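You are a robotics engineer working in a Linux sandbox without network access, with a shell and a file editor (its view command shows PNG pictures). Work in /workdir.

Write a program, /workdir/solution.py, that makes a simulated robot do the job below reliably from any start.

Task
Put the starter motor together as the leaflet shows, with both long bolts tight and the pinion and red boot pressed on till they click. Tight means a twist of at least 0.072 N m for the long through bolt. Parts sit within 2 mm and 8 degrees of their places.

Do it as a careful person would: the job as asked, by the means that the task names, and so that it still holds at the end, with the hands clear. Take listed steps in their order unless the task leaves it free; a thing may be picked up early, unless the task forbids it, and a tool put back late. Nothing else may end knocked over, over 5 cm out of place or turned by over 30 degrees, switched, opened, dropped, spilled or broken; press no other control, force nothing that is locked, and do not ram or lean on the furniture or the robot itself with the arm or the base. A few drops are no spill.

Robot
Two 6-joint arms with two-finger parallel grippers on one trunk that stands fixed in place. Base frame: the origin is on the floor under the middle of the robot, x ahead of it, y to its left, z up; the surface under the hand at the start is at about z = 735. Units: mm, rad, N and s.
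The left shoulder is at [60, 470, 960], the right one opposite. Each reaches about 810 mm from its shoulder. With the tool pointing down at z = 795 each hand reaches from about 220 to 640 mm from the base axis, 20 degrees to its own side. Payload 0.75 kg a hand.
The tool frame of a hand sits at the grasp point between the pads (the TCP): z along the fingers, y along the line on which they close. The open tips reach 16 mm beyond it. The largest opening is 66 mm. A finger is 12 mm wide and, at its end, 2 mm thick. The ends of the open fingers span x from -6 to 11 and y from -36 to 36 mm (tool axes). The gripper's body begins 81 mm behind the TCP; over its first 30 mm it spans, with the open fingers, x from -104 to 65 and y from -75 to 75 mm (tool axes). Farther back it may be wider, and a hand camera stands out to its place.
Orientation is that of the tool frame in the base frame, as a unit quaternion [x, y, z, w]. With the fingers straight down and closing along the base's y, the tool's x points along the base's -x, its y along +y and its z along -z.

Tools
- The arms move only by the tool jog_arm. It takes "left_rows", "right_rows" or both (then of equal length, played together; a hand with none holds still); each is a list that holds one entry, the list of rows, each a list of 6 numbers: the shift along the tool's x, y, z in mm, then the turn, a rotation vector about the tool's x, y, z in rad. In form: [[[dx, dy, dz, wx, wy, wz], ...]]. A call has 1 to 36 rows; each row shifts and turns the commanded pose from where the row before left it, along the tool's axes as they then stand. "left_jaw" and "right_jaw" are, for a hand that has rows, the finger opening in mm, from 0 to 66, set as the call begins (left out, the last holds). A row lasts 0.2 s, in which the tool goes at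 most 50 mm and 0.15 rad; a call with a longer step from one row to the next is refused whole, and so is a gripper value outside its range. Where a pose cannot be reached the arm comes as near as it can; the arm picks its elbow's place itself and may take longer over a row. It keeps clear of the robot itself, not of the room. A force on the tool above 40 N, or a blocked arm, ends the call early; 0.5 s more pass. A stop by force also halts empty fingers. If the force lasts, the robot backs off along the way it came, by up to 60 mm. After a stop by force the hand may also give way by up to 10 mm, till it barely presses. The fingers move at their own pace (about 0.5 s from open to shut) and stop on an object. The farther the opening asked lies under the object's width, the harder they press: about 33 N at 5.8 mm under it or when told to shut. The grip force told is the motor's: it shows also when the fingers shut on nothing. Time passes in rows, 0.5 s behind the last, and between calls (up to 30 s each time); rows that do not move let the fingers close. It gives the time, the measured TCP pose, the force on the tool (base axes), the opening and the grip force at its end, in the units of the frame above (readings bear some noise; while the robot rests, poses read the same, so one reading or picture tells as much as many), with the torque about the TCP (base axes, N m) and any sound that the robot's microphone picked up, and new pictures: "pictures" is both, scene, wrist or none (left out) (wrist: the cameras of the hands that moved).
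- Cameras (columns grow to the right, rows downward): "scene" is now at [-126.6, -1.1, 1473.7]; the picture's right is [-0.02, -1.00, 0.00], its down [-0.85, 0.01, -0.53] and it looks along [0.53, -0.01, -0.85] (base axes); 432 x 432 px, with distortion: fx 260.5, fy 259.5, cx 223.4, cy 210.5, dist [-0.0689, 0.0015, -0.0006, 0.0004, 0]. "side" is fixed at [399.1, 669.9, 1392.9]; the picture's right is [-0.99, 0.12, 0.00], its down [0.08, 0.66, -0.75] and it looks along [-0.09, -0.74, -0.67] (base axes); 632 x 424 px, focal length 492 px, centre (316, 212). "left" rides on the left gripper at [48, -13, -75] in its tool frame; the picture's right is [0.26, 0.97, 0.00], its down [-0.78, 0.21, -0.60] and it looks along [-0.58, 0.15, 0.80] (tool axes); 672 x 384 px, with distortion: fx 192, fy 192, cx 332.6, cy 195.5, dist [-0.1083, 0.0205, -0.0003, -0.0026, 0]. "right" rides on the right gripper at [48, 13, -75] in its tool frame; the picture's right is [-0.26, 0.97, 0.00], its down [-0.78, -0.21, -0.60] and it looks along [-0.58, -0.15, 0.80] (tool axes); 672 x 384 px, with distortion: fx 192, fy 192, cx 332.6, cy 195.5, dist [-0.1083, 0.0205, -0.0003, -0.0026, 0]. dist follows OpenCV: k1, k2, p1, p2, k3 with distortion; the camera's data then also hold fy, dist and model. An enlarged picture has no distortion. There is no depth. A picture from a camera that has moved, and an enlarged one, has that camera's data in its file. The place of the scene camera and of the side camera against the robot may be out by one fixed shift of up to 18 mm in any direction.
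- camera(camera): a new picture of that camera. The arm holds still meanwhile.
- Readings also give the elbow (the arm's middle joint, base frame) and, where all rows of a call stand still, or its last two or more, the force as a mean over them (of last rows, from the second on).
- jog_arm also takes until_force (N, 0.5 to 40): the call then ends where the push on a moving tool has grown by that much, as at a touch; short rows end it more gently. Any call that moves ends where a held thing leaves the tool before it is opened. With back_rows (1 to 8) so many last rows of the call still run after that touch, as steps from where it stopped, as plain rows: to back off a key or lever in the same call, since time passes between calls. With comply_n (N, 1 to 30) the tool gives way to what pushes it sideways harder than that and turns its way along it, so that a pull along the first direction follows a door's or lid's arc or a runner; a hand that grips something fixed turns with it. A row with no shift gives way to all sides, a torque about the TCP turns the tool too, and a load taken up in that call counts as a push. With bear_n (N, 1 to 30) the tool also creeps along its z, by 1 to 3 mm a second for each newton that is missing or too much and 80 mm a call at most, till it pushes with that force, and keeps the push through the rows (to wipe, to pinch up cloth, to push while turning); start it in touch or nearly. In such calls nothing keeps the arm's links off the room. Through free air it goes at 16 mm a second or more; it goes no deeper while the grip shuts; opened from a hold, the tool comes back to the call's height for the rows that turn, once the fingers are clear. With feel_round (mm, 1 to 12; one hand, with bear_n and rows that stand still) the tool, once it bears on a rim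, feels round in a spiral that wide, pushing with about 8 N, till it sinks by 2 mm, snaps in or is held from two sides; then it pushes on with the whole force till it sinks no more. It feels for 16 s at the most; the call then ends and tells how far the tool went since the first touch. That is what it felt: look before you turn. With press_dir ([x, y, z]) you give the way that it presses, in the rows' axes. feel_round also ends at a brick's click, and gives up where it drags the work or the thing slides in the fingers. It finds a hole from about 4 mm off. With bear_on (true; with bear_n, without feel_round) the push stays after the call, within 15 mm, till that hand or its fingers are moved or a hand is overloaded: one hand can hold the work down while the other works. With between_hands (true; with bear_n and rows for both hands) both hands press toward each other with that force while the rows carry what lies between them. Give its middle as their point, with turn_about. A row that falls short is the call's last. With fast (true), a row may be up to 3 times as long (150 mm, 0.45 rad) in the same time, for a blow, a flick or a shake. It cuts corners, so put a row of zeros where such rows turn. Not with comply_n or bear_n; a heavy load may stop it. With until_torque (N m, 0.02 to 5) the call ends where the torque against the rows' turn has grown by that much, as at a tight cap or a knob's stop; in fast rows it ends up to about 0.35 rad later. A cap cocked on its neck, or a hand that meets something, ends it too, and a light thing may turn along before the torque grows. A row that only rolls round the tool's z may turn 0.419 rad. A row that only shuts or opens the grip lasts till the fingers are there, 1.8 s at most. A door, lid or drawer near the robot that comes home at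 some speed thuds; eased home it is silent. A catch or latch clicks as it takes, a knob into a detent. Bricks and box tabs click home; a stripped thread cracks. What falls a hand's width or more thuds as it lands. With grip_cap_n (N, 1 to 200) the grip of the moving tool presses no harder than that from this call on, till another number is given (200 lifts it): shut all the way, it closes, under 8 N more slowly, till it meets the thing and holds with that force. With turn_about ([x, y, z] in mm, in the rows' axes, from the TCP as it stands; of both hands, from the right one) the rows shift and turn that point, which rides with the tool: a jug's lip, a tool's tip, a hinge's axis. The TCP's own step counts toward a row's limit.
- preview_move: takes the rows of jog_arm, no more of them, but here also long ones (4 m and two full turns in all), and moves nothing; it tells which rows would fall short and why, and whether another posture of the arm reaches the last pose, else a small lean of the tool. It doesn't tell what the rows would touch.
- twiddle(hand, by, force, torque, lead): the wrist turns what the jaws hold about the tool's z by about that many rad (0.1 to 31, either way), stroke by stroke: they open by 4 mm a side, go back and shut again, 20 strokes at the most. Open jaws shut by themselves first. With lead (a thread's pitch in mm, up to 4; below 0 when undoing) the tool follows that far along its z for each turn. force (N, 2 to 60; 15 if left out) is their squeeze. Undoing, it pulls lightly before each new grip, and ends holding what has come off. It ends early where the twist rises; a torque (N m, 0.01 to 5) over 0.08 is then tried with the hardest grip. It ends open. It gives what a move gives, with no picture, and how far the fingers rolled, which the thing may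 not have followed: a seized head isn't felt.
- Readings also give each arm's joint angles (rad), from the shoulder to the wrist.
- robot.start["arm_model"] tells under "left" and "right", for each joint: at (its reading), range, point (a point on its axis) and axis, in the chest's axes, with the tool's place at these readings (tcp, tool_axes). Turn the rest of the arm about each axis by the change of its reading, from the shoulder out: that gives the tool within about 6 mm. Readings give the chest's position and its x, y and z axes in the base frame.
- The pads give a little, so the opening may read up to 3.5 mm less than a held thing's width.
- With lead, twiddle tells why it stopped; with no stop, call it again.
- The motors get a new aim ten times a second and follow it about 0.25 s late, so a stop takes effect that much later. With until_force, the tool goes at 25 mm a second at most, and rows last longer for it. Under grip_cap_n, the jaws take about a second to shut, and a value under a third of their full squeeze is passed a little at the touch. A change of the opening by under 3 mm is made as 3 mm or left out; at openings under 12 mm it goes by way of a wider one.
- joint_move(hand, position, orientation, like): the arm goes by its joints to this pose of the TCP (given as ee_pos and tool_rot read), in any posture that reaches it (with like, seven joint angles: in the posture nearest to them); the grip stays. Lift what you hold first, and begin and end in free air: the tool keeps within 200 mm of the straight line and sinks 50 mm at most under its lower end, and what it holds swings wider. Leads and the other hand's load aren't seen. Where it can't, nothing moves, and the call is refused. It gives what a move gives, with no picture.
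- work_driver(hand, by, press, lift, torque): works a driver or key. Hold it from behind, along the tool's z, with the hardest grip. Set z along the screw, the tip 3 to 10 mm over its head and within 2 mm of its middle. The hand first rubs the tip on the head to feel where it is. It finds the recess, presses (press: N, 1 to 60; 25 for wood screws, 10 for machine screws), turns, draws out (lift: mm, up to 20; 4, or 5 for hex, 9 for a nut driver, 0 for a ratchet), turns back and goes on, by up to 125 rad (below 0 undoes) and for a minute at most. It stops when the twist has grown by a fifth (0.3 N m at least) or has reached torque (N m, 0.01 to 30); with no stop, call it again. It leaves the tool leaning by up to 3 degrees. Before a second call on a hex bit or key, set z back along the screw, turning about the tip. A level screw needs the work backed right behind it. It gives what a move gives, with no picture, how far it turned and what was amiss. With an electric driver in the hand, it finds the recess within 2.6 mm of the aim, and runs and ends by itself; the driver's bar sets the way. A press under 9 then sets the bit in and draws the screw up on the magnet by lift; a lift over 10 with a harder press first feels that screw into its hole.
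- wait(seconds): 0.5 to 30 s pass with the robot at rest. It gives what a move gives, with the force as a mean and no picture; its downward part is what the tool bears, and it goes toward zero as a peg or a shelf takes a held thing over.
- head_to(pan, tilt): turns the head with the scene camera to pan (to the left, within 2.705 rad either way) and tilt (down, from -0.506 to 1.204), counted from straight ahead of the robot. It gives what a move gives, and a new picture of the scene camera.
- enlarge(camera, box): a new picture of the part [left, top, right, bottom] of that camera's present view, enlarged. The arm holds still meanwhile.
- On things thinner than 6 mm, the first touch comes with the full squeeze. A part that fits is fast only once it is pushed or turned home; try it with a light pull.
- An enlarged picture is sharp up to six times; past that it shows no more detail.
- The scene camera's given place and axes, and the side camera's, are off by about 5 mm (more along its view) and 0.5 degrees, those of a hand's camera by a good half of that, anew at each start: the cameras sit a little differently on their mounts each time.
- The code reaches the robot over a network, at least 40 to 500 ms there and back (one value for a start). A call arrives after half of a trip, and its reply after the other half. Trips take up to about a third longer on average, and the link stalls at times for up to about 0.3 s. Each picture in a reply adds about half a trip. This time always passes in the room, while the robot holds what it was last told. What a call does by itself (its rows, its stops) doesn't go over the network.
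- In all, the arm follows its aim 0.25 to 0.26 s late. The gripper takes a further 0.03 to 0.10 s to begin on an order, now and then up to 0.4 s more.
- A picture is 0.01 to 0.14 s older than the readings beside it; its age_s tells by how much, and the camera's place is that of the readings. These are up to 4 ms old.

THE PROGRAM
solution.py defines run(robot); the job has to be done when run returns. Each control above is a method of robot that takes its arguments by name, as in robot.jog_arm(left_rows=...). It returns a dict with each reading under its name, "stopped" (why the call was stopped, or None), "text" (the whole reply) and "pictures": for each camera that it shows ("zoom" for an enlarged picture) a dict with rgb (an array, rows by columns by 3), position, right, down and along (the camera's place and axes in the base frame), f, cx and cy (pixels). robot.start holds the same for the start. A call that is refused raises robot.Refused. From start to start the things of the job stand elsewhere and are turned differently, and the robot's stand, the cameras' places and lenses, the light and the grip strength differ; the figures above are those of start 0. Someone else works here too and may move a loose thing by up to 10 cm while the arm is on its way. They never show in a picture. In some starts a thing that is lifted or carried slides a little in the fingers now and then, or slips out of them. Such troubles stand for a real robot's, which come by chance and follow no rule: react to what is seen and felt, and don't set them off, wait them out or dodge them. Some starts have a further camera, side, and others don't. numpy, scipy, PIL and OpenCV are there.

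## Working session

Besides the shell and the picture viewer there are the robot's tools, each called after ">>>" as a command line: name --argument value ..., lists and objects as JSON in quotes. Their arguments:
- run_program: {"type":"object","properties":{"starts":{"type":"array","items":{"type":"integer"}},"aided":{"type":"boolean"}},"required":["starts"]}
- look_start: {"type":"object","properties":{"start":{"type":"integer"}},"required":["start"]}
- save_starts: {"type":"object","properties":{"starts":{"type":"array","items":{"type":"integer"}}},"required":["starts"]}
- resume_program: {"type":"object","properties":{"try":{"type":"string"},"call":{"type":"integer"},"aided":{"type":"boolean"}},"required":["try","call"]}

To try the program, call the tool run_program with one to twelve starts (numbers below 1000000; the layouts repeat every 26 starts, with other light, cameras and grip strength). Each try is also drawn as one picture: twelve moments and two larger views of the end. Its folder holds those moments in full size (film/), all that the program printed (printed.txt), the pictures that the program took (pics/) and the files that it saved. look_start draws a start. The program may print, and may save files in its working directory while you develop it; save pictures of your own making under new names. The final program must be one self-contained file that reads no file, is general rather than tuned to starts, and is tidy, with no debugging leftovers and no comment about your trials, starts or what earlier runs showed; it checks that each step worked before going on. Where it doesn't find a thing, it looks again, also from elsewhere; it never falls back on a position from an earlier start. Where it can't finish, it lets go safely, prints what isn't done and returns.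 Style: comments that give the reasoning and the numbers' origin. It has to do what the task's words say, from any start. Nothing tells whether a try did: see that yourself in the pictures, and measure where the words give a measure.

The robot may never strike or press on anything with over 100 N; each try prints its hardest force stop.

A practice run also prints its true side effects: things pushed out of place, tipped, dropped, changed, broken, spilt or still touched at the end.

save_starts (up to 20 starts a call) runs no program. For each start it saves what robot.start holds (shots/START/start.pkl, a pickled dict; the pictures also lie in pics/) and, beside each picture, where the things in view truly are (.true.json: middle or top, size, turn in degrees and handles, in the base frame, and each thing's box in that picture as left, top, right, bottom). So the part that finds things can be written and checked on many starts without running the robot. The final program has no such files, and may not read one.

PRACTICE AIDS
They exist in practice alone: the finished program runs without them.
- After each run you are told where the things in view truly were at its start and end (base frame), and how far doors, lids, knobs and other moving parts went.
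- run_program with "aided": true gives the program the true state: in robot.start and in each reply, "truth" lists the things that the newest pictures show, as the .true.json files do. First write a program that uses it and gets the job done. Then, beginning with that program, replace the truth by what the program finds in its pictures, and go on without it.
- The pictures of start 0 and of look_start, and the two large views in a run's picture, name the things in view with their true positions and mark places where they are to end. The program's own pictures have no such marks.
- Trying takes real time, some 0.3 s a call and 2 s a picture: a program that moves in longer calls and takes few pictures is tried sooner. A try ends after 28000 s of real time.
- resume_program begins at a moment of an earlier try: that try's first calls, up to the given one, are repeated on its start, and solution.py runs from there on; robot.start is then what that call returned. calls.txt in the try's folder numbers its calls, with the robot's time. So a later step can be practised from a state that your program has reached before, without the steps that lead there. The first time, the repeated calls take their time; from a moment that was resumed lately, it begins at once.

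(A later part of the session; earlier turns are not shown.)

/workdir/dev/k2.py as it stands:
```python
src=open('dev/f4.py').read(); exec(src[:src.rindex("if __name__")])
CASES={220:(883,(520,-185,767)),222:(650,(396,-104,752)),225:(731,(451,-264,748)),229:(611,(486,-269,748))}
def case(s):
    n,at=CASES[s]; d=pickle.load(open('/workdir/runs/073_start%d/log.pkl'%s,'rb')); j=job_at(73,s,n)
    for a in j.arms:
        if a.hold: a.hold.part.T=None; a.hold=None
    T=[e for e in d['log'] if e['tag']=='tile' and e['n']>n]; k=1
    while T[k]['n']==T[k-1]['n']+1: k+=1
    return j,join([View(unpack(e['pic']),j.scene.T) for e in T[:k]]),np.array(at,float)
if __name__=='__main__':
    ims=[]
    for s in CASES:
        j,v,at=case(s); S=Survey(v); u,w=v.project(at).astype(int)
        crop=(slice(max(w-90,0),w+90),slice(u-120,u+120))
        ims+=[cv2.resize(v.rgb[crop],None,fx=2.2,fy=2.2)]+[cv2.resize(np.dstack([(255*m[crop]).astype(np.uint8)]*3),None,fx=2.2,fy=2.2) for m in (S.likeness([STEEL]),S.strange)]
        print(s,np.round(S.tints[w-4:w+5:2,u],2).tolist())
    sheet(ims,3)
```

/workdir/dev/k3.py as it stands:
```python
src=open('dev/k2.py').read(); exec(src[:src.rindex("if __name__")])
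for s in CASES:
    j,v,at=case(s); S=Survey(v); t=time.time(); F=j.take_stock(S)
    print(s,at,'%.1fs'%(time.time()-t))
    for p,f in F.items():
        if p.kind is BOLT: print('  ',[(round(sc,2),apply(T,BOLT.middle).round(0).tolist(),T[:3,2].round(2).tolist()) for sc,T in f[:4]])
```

```bash
cd /workdir; cat src/m_fit*; cat src/k_steps*
```

```text
# ---------------------------------------------------------------------------
# Putting a part into the motor
# ---------------------------------------------------------------------------

# A soft arm that presses down also slides away from its shoulder. So a part comes down a little short
# of its hole and slides in. For each try: by how much short, and how far to the side (mm).
TRIES = [(1.1, 0), (1.1, 0), (0.3, 0), (1.9, 0), (1.1, 0.6), (1.1, -0.6), (0, 0), (1.1, 0), (2.5, 0), (0.7, 0)]
AWKWARD = 24  # a plan that costs more than this is weighed against a detour
ROUND_THE_RING = (((0, 0, 0.8), 57.2, None),)
# The fingertips press on the gear beside the hub, and astride the boot's dome, which that centres: their
# opening, their height over the seat, and how far from their middle the part's axis lies.
# Before they click, the pinion stands 0.7 mm proud and the boot 1.8 mm.
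PRESS_POINTS = {PINION: (13, 10.9, 4), BOOT: (5, 19.8, 1.5)}
# A push fit takes up to 45 N, and the joints' friction takes up some 7 N more.
# The robot's own force limit ends the last of these pushes.
PUSHES = [14, 21, 27] + [31] * 3 + [35] * 9 + [46, 35, 35, 56]


def askew(kind, seated):
    """Ways in which a part may sit badly: cocked on one edge, a brush tipped out of its
    box, or a bolt that hangs in the cover with its foot beside the hole."""
    pivot, lift = (Z * 62, 0) if kind is BOLT else (kind.middle, kind.radius)
    tilts = np.array({BOLT: [5], BRUSH: [10, 28, 46]}.get(kind, [8])) * DEG
    return [seated @ pose(pivot + Z * lift * math.sin(tilt), rot(rot(Z * a * DEG) @ X * tilt)) @ pose(-pivot)
            for tilt in tilts for a in range(0, 360, 45)]


class Fitter(Handler):
    def guide(self, step):
        return next(p for p in self.fitted if p.kind is step.guide)

    def course(self, step, height):
        """The pose of a step's part at this height over its seat."""
        guide, seat = nearest_alike(step.guide, self.guide(step).in_motor, np.eye(4)), np.array(step.seat, float)
        # The guide's mouth may lie off its ideal place; armature and cover give way as the part goes down.
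        mouth = (*seat[:2], ARMATURE.height if step.guide is ARMATURE else 0)
        off = apply(guide, mouth) - mouth
        share = min(max(height, 0) / step.mouth, 1) if step.guide in (ARMATURE, COVER) else 1
        turn = heading(guide) if step.guide is HOLDER else 0
        return self.bracket.T @ pose(seat + off * [share, share, 0] + Z * height) @ spin(turn)

    def on_motor(self, T):
        return T is not None and np.linalg.norm((T - self.bracket.T)[:2, 3]) < 52

    def aim(self, T):
        """The tool pose that puts the held part at T, or at what counts as T, with the least turn."""
        return self.hold.tool_for(nearest_alike(self.hold.part.kind, T, self.hold.uncanted))

    def height(self, step):
        return apply(inv(self.bracket.T), self.hold.uncanted[:3, 3])[2] - step.seat[2]

    def wish(self, kind):
        """What a grasp has to allow at the seat of the next part of this kind: the arguments of `Planner.move`."""
        step = [s for s in STEPS if s.kind is kind][sum(p.kind is kind for p in self.fitted)]
        seat = up(step.release) @ self.bracket.T @ pose(step.seat)
        return look_alikes(kind, seat), step.clear + 9, step.most_lean, step.cant

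    def shift(self, part, detour):
        note("detour", part.kind, cost=detour.cost, arm=detour.arm.side, lean=detour.grasp.lean)
        self.pick(part, detour)
        self.put_down(detour.target)

    def move_aside(self, part, near):
        """Lay a part down near a place, ready for its own turn. Returns whether there was a way."""
        self.locate(part)
        detour = Planner(self.room, self.arms, part).detour(near, *self.wish(part.kind))
        if not detour or np.linalg.norm((detour.target - part.T)[:2, 3]) < 30:
            return False
        self.shift(part, detour)
        return True

    def draw_nearer(self, part):
        """Nip a part whichever way a hand can, and set it down a little nearer. Returns whether there was a way."""
        nip = not self.on_motor(part.T) and Planner(self.room, self.arms, part).nip()
        if not nip:
            return False
        arm, opening, T, end = nip
        note("nearer", part.kind, arm=arm.side, way=gap(T, end))
        self.use(arm)
        self.room.travel(arm, pose(standoff(T, part)) @ T, margin=12, jaw=opening)
        arm.go(T)
        arm.settle(T, Z * TIP, across=1, along=1, tries=5)
        arm.set_jaw(0, rows=6, grip_cap_n=SQUEEZE.get(part.kind, 200))
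        # The robot ends the call if the part slips out; it is looked for afterwards in any case.
        with contextlib.suppress(Stopped):
            for P in (up(14) @ T, up(14) @ end, end):
                arm.go(P)
        arm.set_jaw(opening, grip_cap_n=200)
        part.T = pose(apply(end @ inv(T), part.centre) - part.centre) @ part.T
        self.room.lift_clear(arm)
        return True

    def fetch(self, part):
        """Take the part in a grasp that will do for its seat. If need be, it is first laid down
        another way, a taller neighbour is moved out of the hand's way, or it is drawn nearer."""
        for _ in range(5):
            if not self.on_motor(part.T):
                self.locate(part)
            planner, wish = Planner(self.room, self.arms, part), self.wish(part.kind)
            plan = planner.move(part.T, *wish)
            detour = (not plan or plan.cost > AWKWARD) and planner.detour((part.centre + self.bracket.centre) / 2, *wish)
            if plan and not (detour and detour.cost + EXTRA_MOVE < plan.cost):
                note("plan", part.kind, cost=plan.cost, arm=plan.arm.side, lean=plan.grasp.lean)
                return self.pick(part, plan)
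            if detour:
                self.shift(part, detour)
                continue
            ways = [(p, (p.centre - part.centre) * [1, 1, 0]) for p in self.room.parts
                    if p.in_motor is None and p.T is not None and p is not part]
            ways.sort(key=lambda way: np.linalg.norm(way[1]) - way[0].kind.height)
            if not any(self.move_aside(p, p.centre + 150 * unit(way)) for p, way in ways[:2]
                       if np.linalg.norm(way) < 40 + p.kind.height + p.kind.radius) and not self.draw_nearer(part):
                break
        raise Trouble(f"there is no way to take hold of the {part.kind.name}")

    def look_again(self, step, height):
        """See both the held part and the place at this height that it has to pass."""
        self.check_hold()
        self.sight_motor(self.hold.arm, self.course(step, height)[:3, 3], self.guide(step))

    def insert(self, step):
        hold, arm = self.hold, self.hold.arm
        self.use(arm)
        for each in self.arms:
            each.clicked = False
        hold.cant, above = hold.grasp.cant(step.cant), self.course(step, step.clear + 15)
        self.room.travel(arm, arm.within_reach(hold.tool_for(nearest_alike(step.kind, above, hold.target))), CARRY_MARGIN)
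        self.look_again(step, step.mouth)
        T = self.aim(self.course(step, step.release))
        if not np.isfinite(arm.strain(T)) or leeway(self.room, T, arm.width, self.room.cloud()) < -2:
            raise Trouble(f"the {step.kind.name} sits badly in the fingers")
        arm.go(self.aim(self.course(step, step.clear + 4)))
        if step.cant:
            return self.hover(step)
        outward, level = unit((hold.T[:3, 3] - arm.shoulder) * [1, 1, 0]), step.mouth
        for short, aside in TRIES:
            shift = pose(aside * np.cross(Z, outward) - short * outward)
            arm.go(self.aim(shift @ self.course(step, level + 4.5)))
            self.look_again(step, level)
            arm.settle(self.aim(shift @ self.course(step, level + 3)), hold.in_tool[:3, 3], across=0.5, along=1.3, tries=5)
            note("settled", step.kind, off=gap(shift @ self.course(step, level + 3), hold.T)[:3])
            level = self.lower(step, shift @ self.course(step, level))
            if 1.5 < level < step.inside and step.kind is not BOOT:
                # Caught on a rim, it may have swung in the fingers instead of going down.
                self.check_hold()
                level = self.height(step)
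                if angle_between(hold.T[:3, 2], Z) > 8 * DEG:
                    raise Trouble(f"the {step.kind.name} has tipped in the fingers")
            if level < step.inside:
                return
            if step.mouth + 0.6 < level < step.mouth + 4 and np.linalg.norm(hold.felt) < 2:
                hold.lies_lower(level - step.mouth - 0.2)
                level = self.height(step)
        raise Trouble(f"the {step.kind.name} does not go in")

    def lower(self, step, first):
        """Go down by way of the pose `first`, in short moves that keep the push under 8 N,
        until the part goes no farther. Returns the height reached."""
        arm = self.hold.arm
        way = arm.line(self.aim(first))
        while True:
            height = self.height(step)
            # A bolt that is well through the cover's ear has nothing to meet till its foot gets to the bracket's.
            stride = 13 if step.kind is BOLT and 22 < height < step.mouth - 12 else 6.5
            arm.follow(way + arm.line(self.aim(self.course(step, max(height - stride, -3))), *way[-1:]), free=False)
            way = []
            note("lower", step.kind, h=self.height(step), off=gap(self.course(step, self.height(step)), self.hold.T)[:2], F=arm.force)
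            if self.height(step) > height - (stride / 2 if stride > 10 else 0.8) or self.height(step) < 1:
                return self.height(step)
            if step.kind is BOLT and self.height(step) < 15 <= height:
                self.look_again(step, 0)
                arm.settle(self.aim(self.course(step, 6)), self.hold.in_tool[:3, 3], across=0.8, along=2.5, tries=4)

    def hover(self, step):
        """A finger inside the ring cannot pass the spigot: the ring is let go just above it."""
        hold, arm = self.hold, self.hold.arm
        for height in (step.mouth + 30, step.mouth + 7):
            arm.go(self.aim(self.course(step, height)))
            self.look_again(step, step.mouth)
        spigot = apply(self.bracket.T, BRACKET.cloud)
        for height in np.arange(step.mouth + 0.5, step.mouth + 7, 0.5):
            T = self.aim(self.course(step, height))
            if self.room.clearance(T, fingers(arm.width), spigot) > 1.5:
                break
        arm.settle(T, apply(hold.in_tool, hold.grasp.point), across=0.4, along=0.7, tries=10)
        note("settled", step.kind, off=gap(self.course(step, height), hold.uncanted)[:3], h=height)

    def centre_ring(self, step, ring):
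        """A ring that hangs on the spigot lies off centre, and by 3 mm off its outer side dips below the
        flange. One finger scoops that side up and in; then both close round the ring to just its width."""
        seat, cloud = self.course(step, 0), self.room.cloud([ring])
        off = (ring.centre - seat[:3, 3]) * [1, 1, 0]
        way, beyond = unit(off), np.clip(np.linalg.norm(off) - 2, 0, 4)
        across = np.cross(Z, way)

        def scoop(T):
            """T, shifted toward the ring and tipped about its far fingertip."""
            far_tip = T[:3, 3] + TIP * T[:3, 2] - 33 * way
            return pose(far_tip + beyond * way, rot(across * beyond / 66)) @ pose(-far_tip) @ T

        choices = [(arm.strain(seat @ g.T) + 25 * ((seat @ g.T)[:3, 1] @ across) ** 2 + g.lean / 5, arm, g)
                   for g in grasps(RING, ROUND_THE_RING) if g.lean <= 36 for arm in self.arms]
        for cost, arm, grasp in sorted(choices, key=lambda choice: choice[0]):
            T = seat @ grasp.T
            if np.isfinite(cost) and all(leeway(self.room, up(1) @ P, 66, cloud) >= 0 for P in (T, scoop(T))):
                break
        else:
            raise Trouble("there is no way to get at the seal ring")
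        self.use(arm)
        self.room.travel(arm, up(100) @ T, jaw=66)
        for height in (20, 9):
            self.sight_motor(arm, ring.centre)
            T = self.course(step, 0) @ grasp.T
            arm.go(up(height) @ scoop(T))
        if beyond > 0.5:
            arm.settle(scoop(T), Z * TIP, across=0.7, along=0.6, tries=8)
            arm.go(pose(Z * 0.5 - 2.5 * way) @ T, pace=2, free=False)
        arm.settle(T, Z * TIP, across=0.6, along=0.5, tries=8)
        note("centre", RING, off=gap(T, arm.tool), lean=grasp.lean, cost=cost, ring=off)
        for opening in (grasp.width, 66):
            # The robot ends the call when the ring drops away from the fingers.
            with contextlib.suppress(Stopped):
                arm.set_jaw(opening)
        self.room.lift_clear(arm)

    def plan_push(self, step, part):
        """The arm that presses a part most easily, and its tool pose from the part's top."""
        opening, level, bearing = PRESS_POINTS[step.kind]
        cloud, top = self.room.cloud([part]), pose(self.course(step, level)[:3, 3])
        # The hand leans a little, so that it is known which end of the tips' edges bears; on the dome also sideways.
        leans = [(yaw, way * tilt, roll) for yaw in range(0, 360, 15) for way in (-1, 1) for tilt in (3, 8, 12, 17, 22, 28, 36)
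                 for roll in ((0, -9, 9, -17, 17) if step.kind is BOOT else (0,))]
        poses = np.array([pose(axes=hand_axes(yaw * DEG, tilt * DEG, roll * DEG))
                          @ pose((-TIP_MIDDLE - bearing * np.sign(tilt), 0, -TIP)) for yaw, tilt, roll in leans])
        leaning = [(tilt / 8) ** 2 + (roll / 7) ** 2 for _, tilt, roll in leans]
        costs = np.array([arm.strain(top @ poses) + leaning + part.distrust(arm, poses) for arm in self.arms])
        if step.kind is BOOT:
            costs += 3 * np.minimum(self.room.camera_side(top @ poses), 0) ** 2
        best = np.inf, None, None
        for a, k in zip(*np.unravel_index(np.argsort(costs, axis=None), costs.shape)):
            if costs[a, k] >= best[0]:
                break
            # The robot keeps its command clear of itself, and a hard push's command lies some 45 mm lower.
            cost = costs[a, k] + max(0, 5 - off_platform(up(-45) @ top @ poses[k])) / 2
            spare = leeway(self.room, up(-2) @ top @ poses[k], opening, cloud) if cost < best[0] else -1
            if spare >= 0 and cost + max(0, 3 - spare) < best[0]:
                best = cost + max(0, 3 - spare), self.arms[a], poses[k]
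        if best[1] is None:
            raise Trouble(f"there is no way to get at the {step.kind.name}")
        note("plan", step.kind, cost=best[0], arm=best[1].side, lean=math.acos(-best[2][2, 2]) / DEG, roll=math.asin(best[2][2, 1]) / DEG)
        return best[1:]

    def touch_top(self, step, arm, T):
        """Set the fingertips on the part. As they come to bear they slide a little; if it is too much, that is allowed for."""
        (opening, level, _), slid = PRESS_POINTS[step.kind], np.zeros(3)
< truncated lines 258-331 >
...f[:2]) > 2.3
            if home.share > surely_seen(kind) - 0.03 and not astray and not (elsewhere and free.share > home.share + 0.08):
                found = inv(self.bracket.T) @ home.T
                part.T, part.in_motor = home.T, pose([*found[:2, 3], step.seat[2]]) @ spin(heading(found))
                return True
        # Once round the armature, the ring can be nowhere else.
        part.T = free.T if free.share > SEEN - 0.08 * (kind is RING) else None
        return False


# ---------------------------------------------------------------------------
# The leaflet's steps
# ---------------------------------------------------------------------------

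class Step(NamedTuple):
    kind: Kind
    seat: tuple  # where its foot belongs, in the bracket's frame
    guide: Kind  # the part that it has to get into or over
    mouth: float  # how high over the seat it gets to the first tight place
    clear: float  # how high over the seat it is clear of all the rest
    inside: float  # below this height it is past the last tight place, and may be let go
    most_lean: float = 48
    cant: float = 0  # degrees; the ring is tipped up so that the finger inside it passes the armature

    @property
    def release(self):
        """A height at which the hand must have room to let go."""
        return self.mouth + 2 if self.cant else min(self.inside - 0.7, 4)


STEPS = [
    Step(BEARING, (0, 0, 8.1), BRACKET, 4.3, 16, 3.0),
    Step(HOLDER, (0, 0, 12.8), BRACKET, 6.2, 12, 4.2),
    Step(BRUSH, (0, BOX, 15.0), HOLDER, 7, 10, 4.8, most_lean=54),
    Step(BRUSH, (0, -BOX, 15.0), HOLDER, 7, 14, 4.8, most_lean=54),
    Step(ARMATURE, (0, 0, 2.5), BRACKET, 12.6, 26, 3.0),
    Step(RING, (0, 0, 10.4), BRACKET, 8.2, 94, 4.8, most_lean=30, cant=22),
    Step(HOUSING, (0, 0, 13.7), ARMATURE, 34.3, 91, 2.2),
    Step(SHIM, (0, 0, 67), ARMATURE, 35.3, 38, 6.0),
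    Step(COVER, (0, 0, 65.2), ARMATURE, 37.1, 40, 2.5),
    Step(BOLT, (0, EAR, 10), COVER, 65.1, 68, 3.0),
    Step(BOLT, (0, -EAR, 10), COVER, 65.1, 70, 3.0),
    Step(PINION, (0, 0, 90), ARMATURE, 12.3, 14, 9.0),
    Step(BOOT, (STUD, 0, 10.1), BRACKET, 12.4, 14, 9.0, most_lean=30)]
# The large and the plain are looked for first, so that the small are not mistaken for bits of them.
SEARCH_ORDER = [BRACKET, COVER, HOUSING, ARMATURE, BOOT, RING, HOLDER, BEARING, SHIM, BOLT, PINION, BRUSH]
SEEN = 0.38  # a part is there if this share of its edges is; true fits give 0.45 to 0.7
# A survey scores a part in plain sight at 0.14 or more, and other things mostly under 0.1.
DISTINCT, FAINT = 0.12, 0.03


def surely_seen(kind):
    """Small, plain shapes show more of their edges, and are more easily mimicked by other things."""
    return 0.47 if kind in (BEARING, BRUSH, SHIM, BOLT, BOOT) else SEEN


# ---------------------------------------------------------------------------
# Keeping track of the parts and the motor
# ---------------------------------------------------------------------------

class Scout:
    def __init__(self, robot):
        self.robot, self.room = robot, Room()
        self.arms = [Arm(robot, side) for side in ("left", "right")]
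        self.bracket = self.room.bracket
        self.room.parts += [Part(step.kind) for step in STEPS]
        self.scene = self.home = None

    @property
    def hold(self):
        return next((arm.hold for arm in self.arms if arm.hold), None)

    def use(self, arm):
        """The other arm makes way; with None, both do."""
        for other in self.arms:
            if other is not arm:
                self.room.park(other)

    def survey(self):
        self.use(None)
        return Survey(overview(self.robot, "scene", self.scene))

    def find_board(self):
        self.use(None)
        for tilt in (0.9, 0.8, 1.0):
            self.scene = View(self.robot.head_to(pan=0.0, tilt=tilt)["pictures"]["scene"])
            survey = self.survey()
            board = survey.board()
            if board.share < SEEN:
                continue
            # The board lies level on the bench and its size is known: that corrects the camera's given place.
            self.room.board = pose([*board.T[:2, 3], BOARD_Z]) @ spin(heading(board.T))
            for view in (self.scene, survey.view):
                view.T = self.room.board @ inv(board.T) @ view.T
            leaflet = survey.leaflet()
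            self.room.walls[1:] = [] if leaflet is None else [Hull(apply(leaflet, LEAFLET.corners), False)]
            self.take_stock(survey)
            if self.bracket.T is not None:
                self.bracket.T, self.bracket.in_motor = upright(self.bracket.T), np.eye(4)
                return
        raise Trouble("the parts board with the end bracket is not in sight")

    def get_ready(self):
        """Calibrate both arms on the bracket; that counts only if it has stayed put meanwhile."""
        self.find_board()
        for arm in self.arms:
            for _ in range(3):
                self.use(arm)
                arm.errors, was = np.zeros(len(ERROR_SPREAD)), self.bracket.T
                calibrated = calibrate(arm, self.room, self.bracket)
                self.find_motor()
                note("calibrated", BRACKET, ok=calibrated, change=gap(was, self.bracket.T))
                if calibrated and np.linalg.norm(gap(was, self.bracket.T)[:2]) < 3:
                    self.place_motor(was)
                    break
            else:
                raise Trouble(f"the {arm.side} hand does not see the bracket")

    # -- loose parts

    def take_stock(self, survey, only=None):
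        """Place the loose parts by a survey, or only this one. Returns the candidates for each."""
        room, found = self.room, {}
        wanted = [only] if only else [p for p in room.parts if p.in_motor is None]
        for part in room.parts:
            if part.T is not None and part not in wanted:
                survey.take(part.body, 2)
        for part in sorted(wanted, key=lambda p: SEARCH_ORDER.index(p.kind)):
            found[part] = [(score, T) for score, T in survey.candidates(part.kind, room) if score > FAINT]
            part.T = found[part][0][1] if found[part] else None
            if part.T is not None:
                survey.take(part.body, 2)
        if not only:
            for body in [p.body for p in room.parts if p.T is not None] + [(FIXTURES, room.board), (room.walls, np.eye(4))]:
                survey.take(body, 6)
            room.clutter = survey.clutter()
        return found

    def leads(self, part):
        """Poses at which to look for a part: where it was, where the head sees it, where
        the hands do, which see behind things, and last where any of them saw it faintly."""
        if part.T is not None:
            yield part.T
        found = self.take_stock(self.survey())[part]
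        yield from [T for rank, (score, T) in enumerate(found[:3]) if score > DISTINCT or rank == 0]
        for x, y in itertools.product((70, -40), (150, -150, 300, 0, -300)):
            arm = self.look_at(apply(self.room.board, (x, y, 0)), 150, 0)
            view = arm.view_of(self.robot.camera(camera=arm.side)["pictures"][arm.side])
            survey = Survey(overview(self.robot, arm.side, view))
            survey.take(view.near[0], 3)
            seen = self.take_stock(survey, part)[part]
            yield from [T for score, T in seen[:2] if score > DISTINCT]
            found += seen
        yield from [T for _, T in sorted(found, key=lambda f: -f[0])[:8]]

    def look_at(self, point, distance, yaw, also=None):
        """Point the hand that does it most easily at a place, and return its arm.
        also: a second point, which the motor must not hide from it."""
        usual = [yaw + d for d in (0, -25, 25, -50, 50)], [12, 6, 18, 24, 30, 36, 42, 48]
        unusual = [yaw + d for d in range(0, 360, 30)], [12, 0, 24, 36, 48, -12, -24]
        for (yaws, tilts), farther in itertools.product((usual, unusual), (0, 30, 60)):
            spots = []
            for arm in self.arms:
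                for cost, T in self.room.viewpoints(arm, point, distance + farther, yaws, tilts):
                    if also is None or not self.behind_motor(also, (T @ arm.mount)[:3, 3]):
                        spots.append((cost, T, arm))
                        break
            if spots:
                _, T, arm = min(spots, key=lambda spot: spot[0])
                self.use(arm)
                self.room.travel(arm, T, jaw=66)
                return arm
        raise Trouble("a place is out of both hands' sight")

    def behind_motor(self, point, eye):
        sights = point + 3.5 * np.array([X, -X, Y, -Y]) - eye
        return (depth_along([(self.motor, self.bracket.T)], eye, unit(sights)) < np.linalg.norm(sights, axis=1)).any()

    def surroundings(self, part):
        return self.room.bodies([part], part.centre)

    def frame(self, part, T, margin):
        """Points to frame what shows of a part at T."""
        points = apply(T, part.kind.outline)
        if part.kind is BOLT and self.room.on_rest(BOLT, T):
            points = apply(T, [Z * 55, Z * BOLT.height])
        return (points[:, None] + margin * CUBE_DIRECTIONS).reshape(-1, 3)

    def locate(self, part):
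        """Find out from close by how a loose part lies."""
        kind, tried, doubtful = part.kind, [], []
        for lead in self.leads(part):
            part.T = lead
            if sum(np.linalg.norm(part.centre - place) < 12 for place in tried) >= 2:
                continue
            tried.append(part.centre)
            for yaw in (0, 50):
                arm = self.look_at(np.r_[part.centre[:2], apply(lead, kind.outline)[:, 2].max()], 45, yaw)
                view, others = arm.look(self.frame(part, lead, 16)), self.surroundings(part)
                if kind is BOLT and abs(lead[2, 2]) < 0.5:
                    part.T = fallen_bolt(lead, view, self.room, others)
                    note("fallen", kind, view, None if part.T is None else Fit(part.T, 1, 1, None))
                    if part.T is not None:
                        return
                    part.T = lead
                    continue
                fit = recognise(kind, lead, view, self.room, others, 15)
                note("locate", part.kind, view, fit)
                # Any straight edge or shaft passes for a lying bolt.
                if fit.share < CHANCE + 0.05 or (kind is BOLT and abs(fit.T[2, 2]) < 0.5):
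                    break
                if fit.share > SEEN and self.room.admits(apply(fit.T, kind.outline)) and stands_out(view, (kind.solids, fit.T), others):
                    if fit.share > surely_seen(kind):
                        part.T = fit.T
                        return
                    doubtful.append(fit)
            part.T = None
        if not doubtful:
            part.T = None
            raise Missing(f"the {kind.name} is not to be found")
        part.T = max(doubtful, key=lambda fit: fit.share).T

    # -- the motor

    @property
    def fitted(self):
        return [p for p in self.room.parts if p.in_motor is not None]

    @property
    def motor(self):
        """The solids of all that is fitted, in the bracket's frame; but not the pinion's teeth, which turn at a touch."""
        return [Placed(solid, p.in_motor) for p in self.fitted for solid in p.kind.solids[:1 if p.kind is PINION else None]]

    def place_motor(self, T):
        for part in self.fitted:
            part.T = T @ part.in_motor

    def find_motor(self):
        """Look for the motor from the head: first where it was, then up to 110 mm round there."""
        self.use(None)
        for doubt, turn in ((6, 0), (110, 40)):
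            frame = zoom_frame(self.scene, ball(self.bracket.centre + 30 * Z, 75 + doubt))
            view = View(self.robot.enlarge(camera="scene", box=frame)["pictures"]["zoom"], self.scene.T)
            guesses = [upright(self.bracket.T) @ spin(a * DEG) for a in range(-turn, turn + 1, 8)]
            fit = match(self.motor, guesses, view, doubt, [8, 8, 0.3, 0.003, 0.003, 0.1], self.surroundings(self.bracket)[:1], 4)
            note("found", BRACKET, change=gap(self.bracket.T, fit.T), share=fit.share)
            if fit.share > SEEN:
                return self.place_motor(upright(fit.T))
        raise Trouble("the motor is not to be found")

    def sight_motor(self, arm, point, guide=None):
        """Take the motor's place afresh from a picture of what lies round this point of it.
        It stands loose on the board, so any touch may have shifted or turned it."""
        spread = [2, 2, 2, 0.004, 0.004, 0.03]
        for doubt, turn in ((7, 5), (35, 20), (7, 5)):
            view = arm.look(np.vstack([ball(point, 24), ball(self.bracket.centre, 23 + doubt)]))
            view.near += [(arm.hold.part.kind.solids, arm.hold.T)] if arm.hold else []
            hidden = self.room.bodies(self.fitted, point)
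            level = pose(self.bracket.T[:3, 3]) @ spin(heading(self.bracket.T))
            fit = fit_edges(self.motor, level, [view], spread, hidden, 5.5)
            guesses = [level @ spin(a * DEG) for a in range(-turn, turn + 1, 5)]
            moved = match(self.motor, guesses, view, doubt, spread, hidden, start=5.5)
            fit = moved if moved.share > fit.share + 0.02 else fit
            note("motor", BRACKET, view, fit, solids=self.motor, change=gap(self.bracket.T, fit.T))
            # From close above, little of it shows sharp edges; but a false fit does not land where it was.
            if fit.share > SEEN - (0.1 if np.linalg.norm(gap(self.bracket.T, fit.T)[:3]) < 2.5 else 0.03):
                point = apply(fit.T @ inv(self.bracket.T), point)
                self.place_motor(fit.T)
                if doubt < 10:
                    if guide not in (None, self.bracket):
                        self.refit(guide, view)
                    return view
            elif doubt > 10:
                break
        raise Lost("the motor is not where it was")

    def refit(self, part, view):
        """A fitted part has some play: the armature leans in its bearing, the others shift and turn."""
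        spread = [0.2, 0.2, 0.2, 0.012, 0.012, 0.01] if part.kind is ARMATURE else [0.4, 0.4, 0.1, 0.003, 0.003, 0.02]
        fit = fit_edges(part.kind.solids, part.T, [view], spread, self.surroundings(part), 5.5)
        if part.kind is COVER:
            # Till a bolt is through it, a knock can turn it a long way.
            guesses = [fit.T @ spin(a * DEG) for a in range(-45, 46, 3)]
            turned = match(COVER.solids, guesses, view, 0.3, spread, self.surroundings(part), start=5.5)
            fit = turned if turned.share > fit.share + 0.05 else fit
        note("refit", part.kind, view, fit, change=gap(part.T, fit.T))
        if fit.share > SEEN and fit.length > 100:
            part.T, part.in_motor = fit.T, inv(self.bracket.T) @ fit.T


def upright(T):
    """T, standing level on the board."""
    return pose([*T[:2, 3], BOARD_Z]) @ spin(heading(T))
```

```bash
cd /workdir; ls; ls runs 2>/dev/null | tail -3; grep -n "def sight_motor" -A45 src/i_find* | head -120; grep -n "def find_motor" -A30 src/i_find*; (timeout 100 python3 dev/k3.py | tail -8) ; cat dev/build.sh
```

```text
bak
dev
pics
runs
shots
solution.py
src
start0
075_start255
075_start256
075_start257
   [(np.float64(0.35), [505.0, -267.0, 784.0], [-0.03, -0.05, 1.0]), (np.float64(0.31), [507.0, -269.0, 782.0], [-0.02, -0.03, 1.0]), (0.18, [404.0, -81.0, 749.0], [-0.61, -0.79, 0.0]), (np.float64(0.15), [652.0, -225.0, 739.0], [0.09, -1.0, 0.03])]
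   [(0.18, [404.0, -81.0, 749.0], [-0.61, -0.79, 0.0]), (np.float64(0.15), [652.0, -225.0, 739.0], [0.09, -1.0, 0.03]), (np.float64(0.13), [596.0, 124.0, 740.0], [-0.11, 0.99, -0.03]), (np.float64(0.08), [396.0, -85.0, 754.0], [0.67, 0.73, -0.14])]
225 [ 451. -264.  748.] 6.5s
   [(np.float64(0.33), [491.0, -278.0, 783.0], [0.02, -0.04, 1.0]), (np.float64(0.29), [493.0, -278.0, 782.0], [-0.01, -0.03, 1.0]), (0.18, [541.0, -194.0, 739.0], [0.01, -1.0, 0.0]), (0.18, [457.0, -257.0, 749.0], [-0.25, -0.97, 0.0])]
   [(0.18, [541.0, -194.0, 739.0], [0.01, -1.0, 0.0]), (0.18, [457.0, -257.0, 749.0], [-0.25, -0.97, 0.0]), (np.float64(0.12), [615.0, -225.0, 741.0], [-0.11, -0.99, 0.1]), (np.float64(0.12), [615.0, -225.0, 741.0], [-0.12, -0.99, 0.1])]
229 [ 486. -269.  748.] 6.8s
   [(np.float64(0.39), [492.0, -383.0, 783.0], [-0.01, -0.02, 1.0]), (np.float64(0.28), [494.0, -384.0, 782.0], [-0.01, -0.02, 1.0]), (0.18, [492.0, -268.0, 749.0], [0.04, 1.0, 0.0]), (np.float64(0.07), [488.0, -266.0, 749.0], [-0.02, -1.0, 0.02])]
   [(0.18, [492.0, -268.0, 749.0], [0.04, 1.0, 0.0]), (np.float64(0.08), [485.0, -267.0, 753.0], [0.08, -0.99, -0.1]), (np.float64(0.07), [488.0, -266.0, 749.0], [-0.02, -1.0, 0.02]), (np.float64(0.05), [680.0, 94.0, 741.0], [0.97, 0.23, -0.05])]
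#!/bin/bash
# build.sh [test file]  : solution.py = src parts (+ dev helpers + test); without a test file: the clean program
cd /workdir
if [ -z "$1" ]; then cat src/[a-z]_*.py | grep -vE '^\s*note\(' > solution.py; python3 dev/lint.py solution.py full
else cat src/[a-y]_*.py dev/helpers.py "$1" > solution.py; python3 dev/lint.py solution.py; fi
python3 -m py_compile solution.py && rm -rf __pycache__
```

```bash
cd /workdir; cat dev/smoke.py; cat dev/k11.py | head -60; grep -n "RESTS\|FIXTURES\|BLOCK" src/f_parts*; grep -n "def settle" -A32 src/e_arm*; grep -n "def go" -A12 src/e_arm*
```

```text
import pickle,runpy,os
os.makedirs('/tmp/smoke',exist_ok=True); os.chdir('/tmp/smoke')
class Done(BaseException): pass
class R:
    Refused=RuntimeError; start=pickle.load(open('/workdir/shots/0/start.pkl','rb'))
    def __getattr__(s,n):
        def f(**k): raise Done(n)
        return f
try: runpy.run_path('/workdir/solution.py')['run'](R())
except Done as e: print('smoke ok, first call',e)
exec(open('/workdir/dev/rd.py').read().split("if __name__")[0])
for f in sorted(glob.glob('/workdir/runs/071*/log.pkl')+glob.glob('/workdir/runs/06[35]*/log.pkl')):
    d=pickle.load(open(f,'rb')); last=-99
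    for e in d['log']:
        if e['tag']=='note' and e['what']=='motor' and e.get('held') and e['held'][0]=='through bolt':
            if e['n']>last+25:
                T=e['tool']; m=(inv(T)@e['cam'])[:3,3]; w=unit((e['T'][:3,3]-e['held'][1][:3,3])*[1,1,0]); ax=T[:3,:3].T@e['held'][1][:3,2]
                print(f[14:26],e['n'],'side %.2f x %.2f lean %.0f share %.2f len %d'%(w@T[:3,1]*np.sign(m[1]),w@T[:3,0],math.degrees(math.asin(-ax[0])),e['share'],e['length']))
            last=e['n']
142:FIXTURES = [box(89, 111, -266, -194, 0, 50), box(90, 120, 105, 135, 0, 16),
146:RESTS = {BEARING: [(-30, 100, 8)], HOLDER: [(-30, 175, 8)], RING: [(-30, 255, 8)], SHIM: [(-30, -95, 8)],
289:    def settle(self, T, point, across, along, tries):
290-        """Bring a point of the hand to where it lies for the tool pose T. Each call lands
291-        about 0.45 mm off at random, so it may take a few; the demands ease off as they go."""
292-        steady = np.zeros(3)
293-        for count, ease in enumerate(np.linspace(1, 1.6, tries)):
294-            miss = apply(T, point) - apply(self.tool, point)
295-            turned = np.abs(gap(self.tool, T)[3:]).max()
296-            if math.hypot(*miss[:2]) < across * ease and abs(miss[2]) < along * ease and turned < DEG * ease:
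297-                return
298-            # What stays of the miss from call to call is made up for.
299-            steady = np.clip(steady + 0.25 * miss * (count > 0), -1.2, 1.2)
300-            self.go(pose(steady) @ T)
301-
302-
303-def wrist_of(T):
304-    return T[..., :3, 3] - HAND_LENGTH * T[..., :3, 2]
305-
306-
307-def eased(steps):
308-    """Shares of a way of so many full steps, starting and ending gently."""
309-    if steps < 0.6:
310-        return np.ones(1)
311-    n = math.ceil(steps) + 2
312-    speed = np.minimum(np.minimum(np.arange(n) + 1, n - np.arange(n) - 0.4), 2.5)
313-    return np.cumsum(speed) / speed.sum()
314-
315-
316-def zoom_frame(view, points):
317-    """The box in the camera's whole field that holds the points, in the field's own shape."""
318-    pixels = view.project(points)
319-    size = np.array([view.width, view.height])
320-    low, high = np.clip(pixels.min(0), 0, size), np.clip(pixels.max(0), 0, size)
321-    half = size * np.clip(((high - low) / size).max(), 1 / 6, 1) / 2
267:    def go(self, T, pace=12.0, **options):
268-        self.follow(self.line(T, pace=pace), **options)
269-
270-    def exert(self, force, q, rows):
271-        """Push with this force and leave the hand at q: each joint's command is set off by what the push bends it."""
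272-        self.find_aim()
273-        self.play([q + self.dead_band(q)[0] + force @ self.forward(q, True)[1][:3] / STIFFNESS] * rows)
274-
275-    def bear(self, push, rows=3):
276-        """Press straight down from where the hand is; friction takes up some 7 N of the push."""
277-        self.exert(-push * Z, self.q, rows)
278-
279-    def roll(self, angle, pace=0.41, **options):
```

```bash
cd /workdir; sed -n 1,60p dev/f4.py; cat runs/075_start252/printed.txt | head -20; (timeout 60 python3 dev/k5.py | tail -8)
```

```text
exec(open('/workdir/dev/rd.py').read().split("if __name__")[0])
import time
class Fake:
    Refused=RuntimeError
    def __init__(s,start): s.start=start
def job_at(run,s,n):
    d=pickle.load(open('/workdir/runs/%03d_start%d/log.pkl'%(run,s),'rb'))
    n=max(e['n'] for e in d['log'] if 'state' in e and e['n']<=n)
    return resume_job(Fake(d['start']),'%03d_start%d'%(run,s),n)[1]
def show(p): return p and '%s lean %d cost %.1f tilt %.0f'%(p.arm.side,p.grasp.lean,p.cost,math.degrees(math.acos(-(p.target@p.grasp.T)[2,2])))
if __name__=='__main__':
    j=job_at(59,9,147); part=[p for p in j.room.parts if p.kind is BRUSH][0]
    part.T=nudge(j.course(STEPS[2],0),np.r_[.3,-2.8,4.8,-46.4*DEG,0,0]); print(part.T[:3,3],j.bracket.T[:3,3])
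    P=Planner(j.room,j.arms,part); w=j.wish(BRUSH); print('brush',show(P.move(part.T,*w)),show(P.detour(part.centre,*w)))
    j=job_at(59,10,441); part=[p for p in j.room.parts if p.kind is BOLT and p.in_motor is None][0]
    w=j.wish(BOLT); p=Planner(j.room,j.arms,part).move(part.T,*w); print('bolt in block',show(p),(p.target@p.grasp.T)[:3,0])
    part.T=nudge(j.course(STEPS[10],0),np.r_[-1.9,-3.8,.8,-4.5*DEG,3.2*DEG,0])
    P=Planner(j.room,j.arms,part); print('bolt askew',show(P.move(part.T,*w)))
    for yaw in (0,90,180,270):
        part.T=pose((420,-170,749.5))@spin(yaw*DEG)@pose(axes=rot(Y*91.5*DEG))@pose(-BOLT.middle); t=time.time()
        P=Planner(j.room,j.arms,part); print('lying',yaw,show(P.move(part.T,*w)),show(P.detour(part.centre,*w)),'%.0fs'%(time.time()-t))
    import collections; M=collections.defaultdict(list)
    for f in glob.glob('/workdir/runs/05[69]*/log.pkl')+glob.glob('/workdir/runs/047*/log.pkl'):
        for e in pickle.load(open(f,'rb'))['log']:
            if e.get('what')=='inspect' and e['share']>.35 and e['off'][2]<1.8: M[e['kind']].append(np.hypot(*e['off'][:2]))
    for k,v in M.items(): print(k,np.sort(v)[-4:])
Setback: the motor is not where it was.
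Setback: the motor is not where it was.
Setback: the through bolt is not where it was.
Setback: the fingers shut to 0.0 mm on the through bolt.
Setback: the through bolt is not to be found.
Setback: the through bolt is not to be found.
Setback: the through bolt is not to be found.
Stopped, since the through bolt is not to be found. Not done: fitting the through bolt, fitting the through bolt, tightening the bolts, fitting the pinion, fitting the boot.
lying (492, -267) 180 None None 0s
lying (492, -267) 270 None None 0s
lying (404, -160) 0 None None 0s
lying (404, -160) 90 None None 0s
lying (404, -160) 180 right lean 48 cost 20.7 tilt 48 2.5 0s
lying (404, -160) 270 right lean 48 cost 16.4 tilt 48 5.0 1s
[433, 486, 533, 597]
[372.29  -7.44 759.18] None
```

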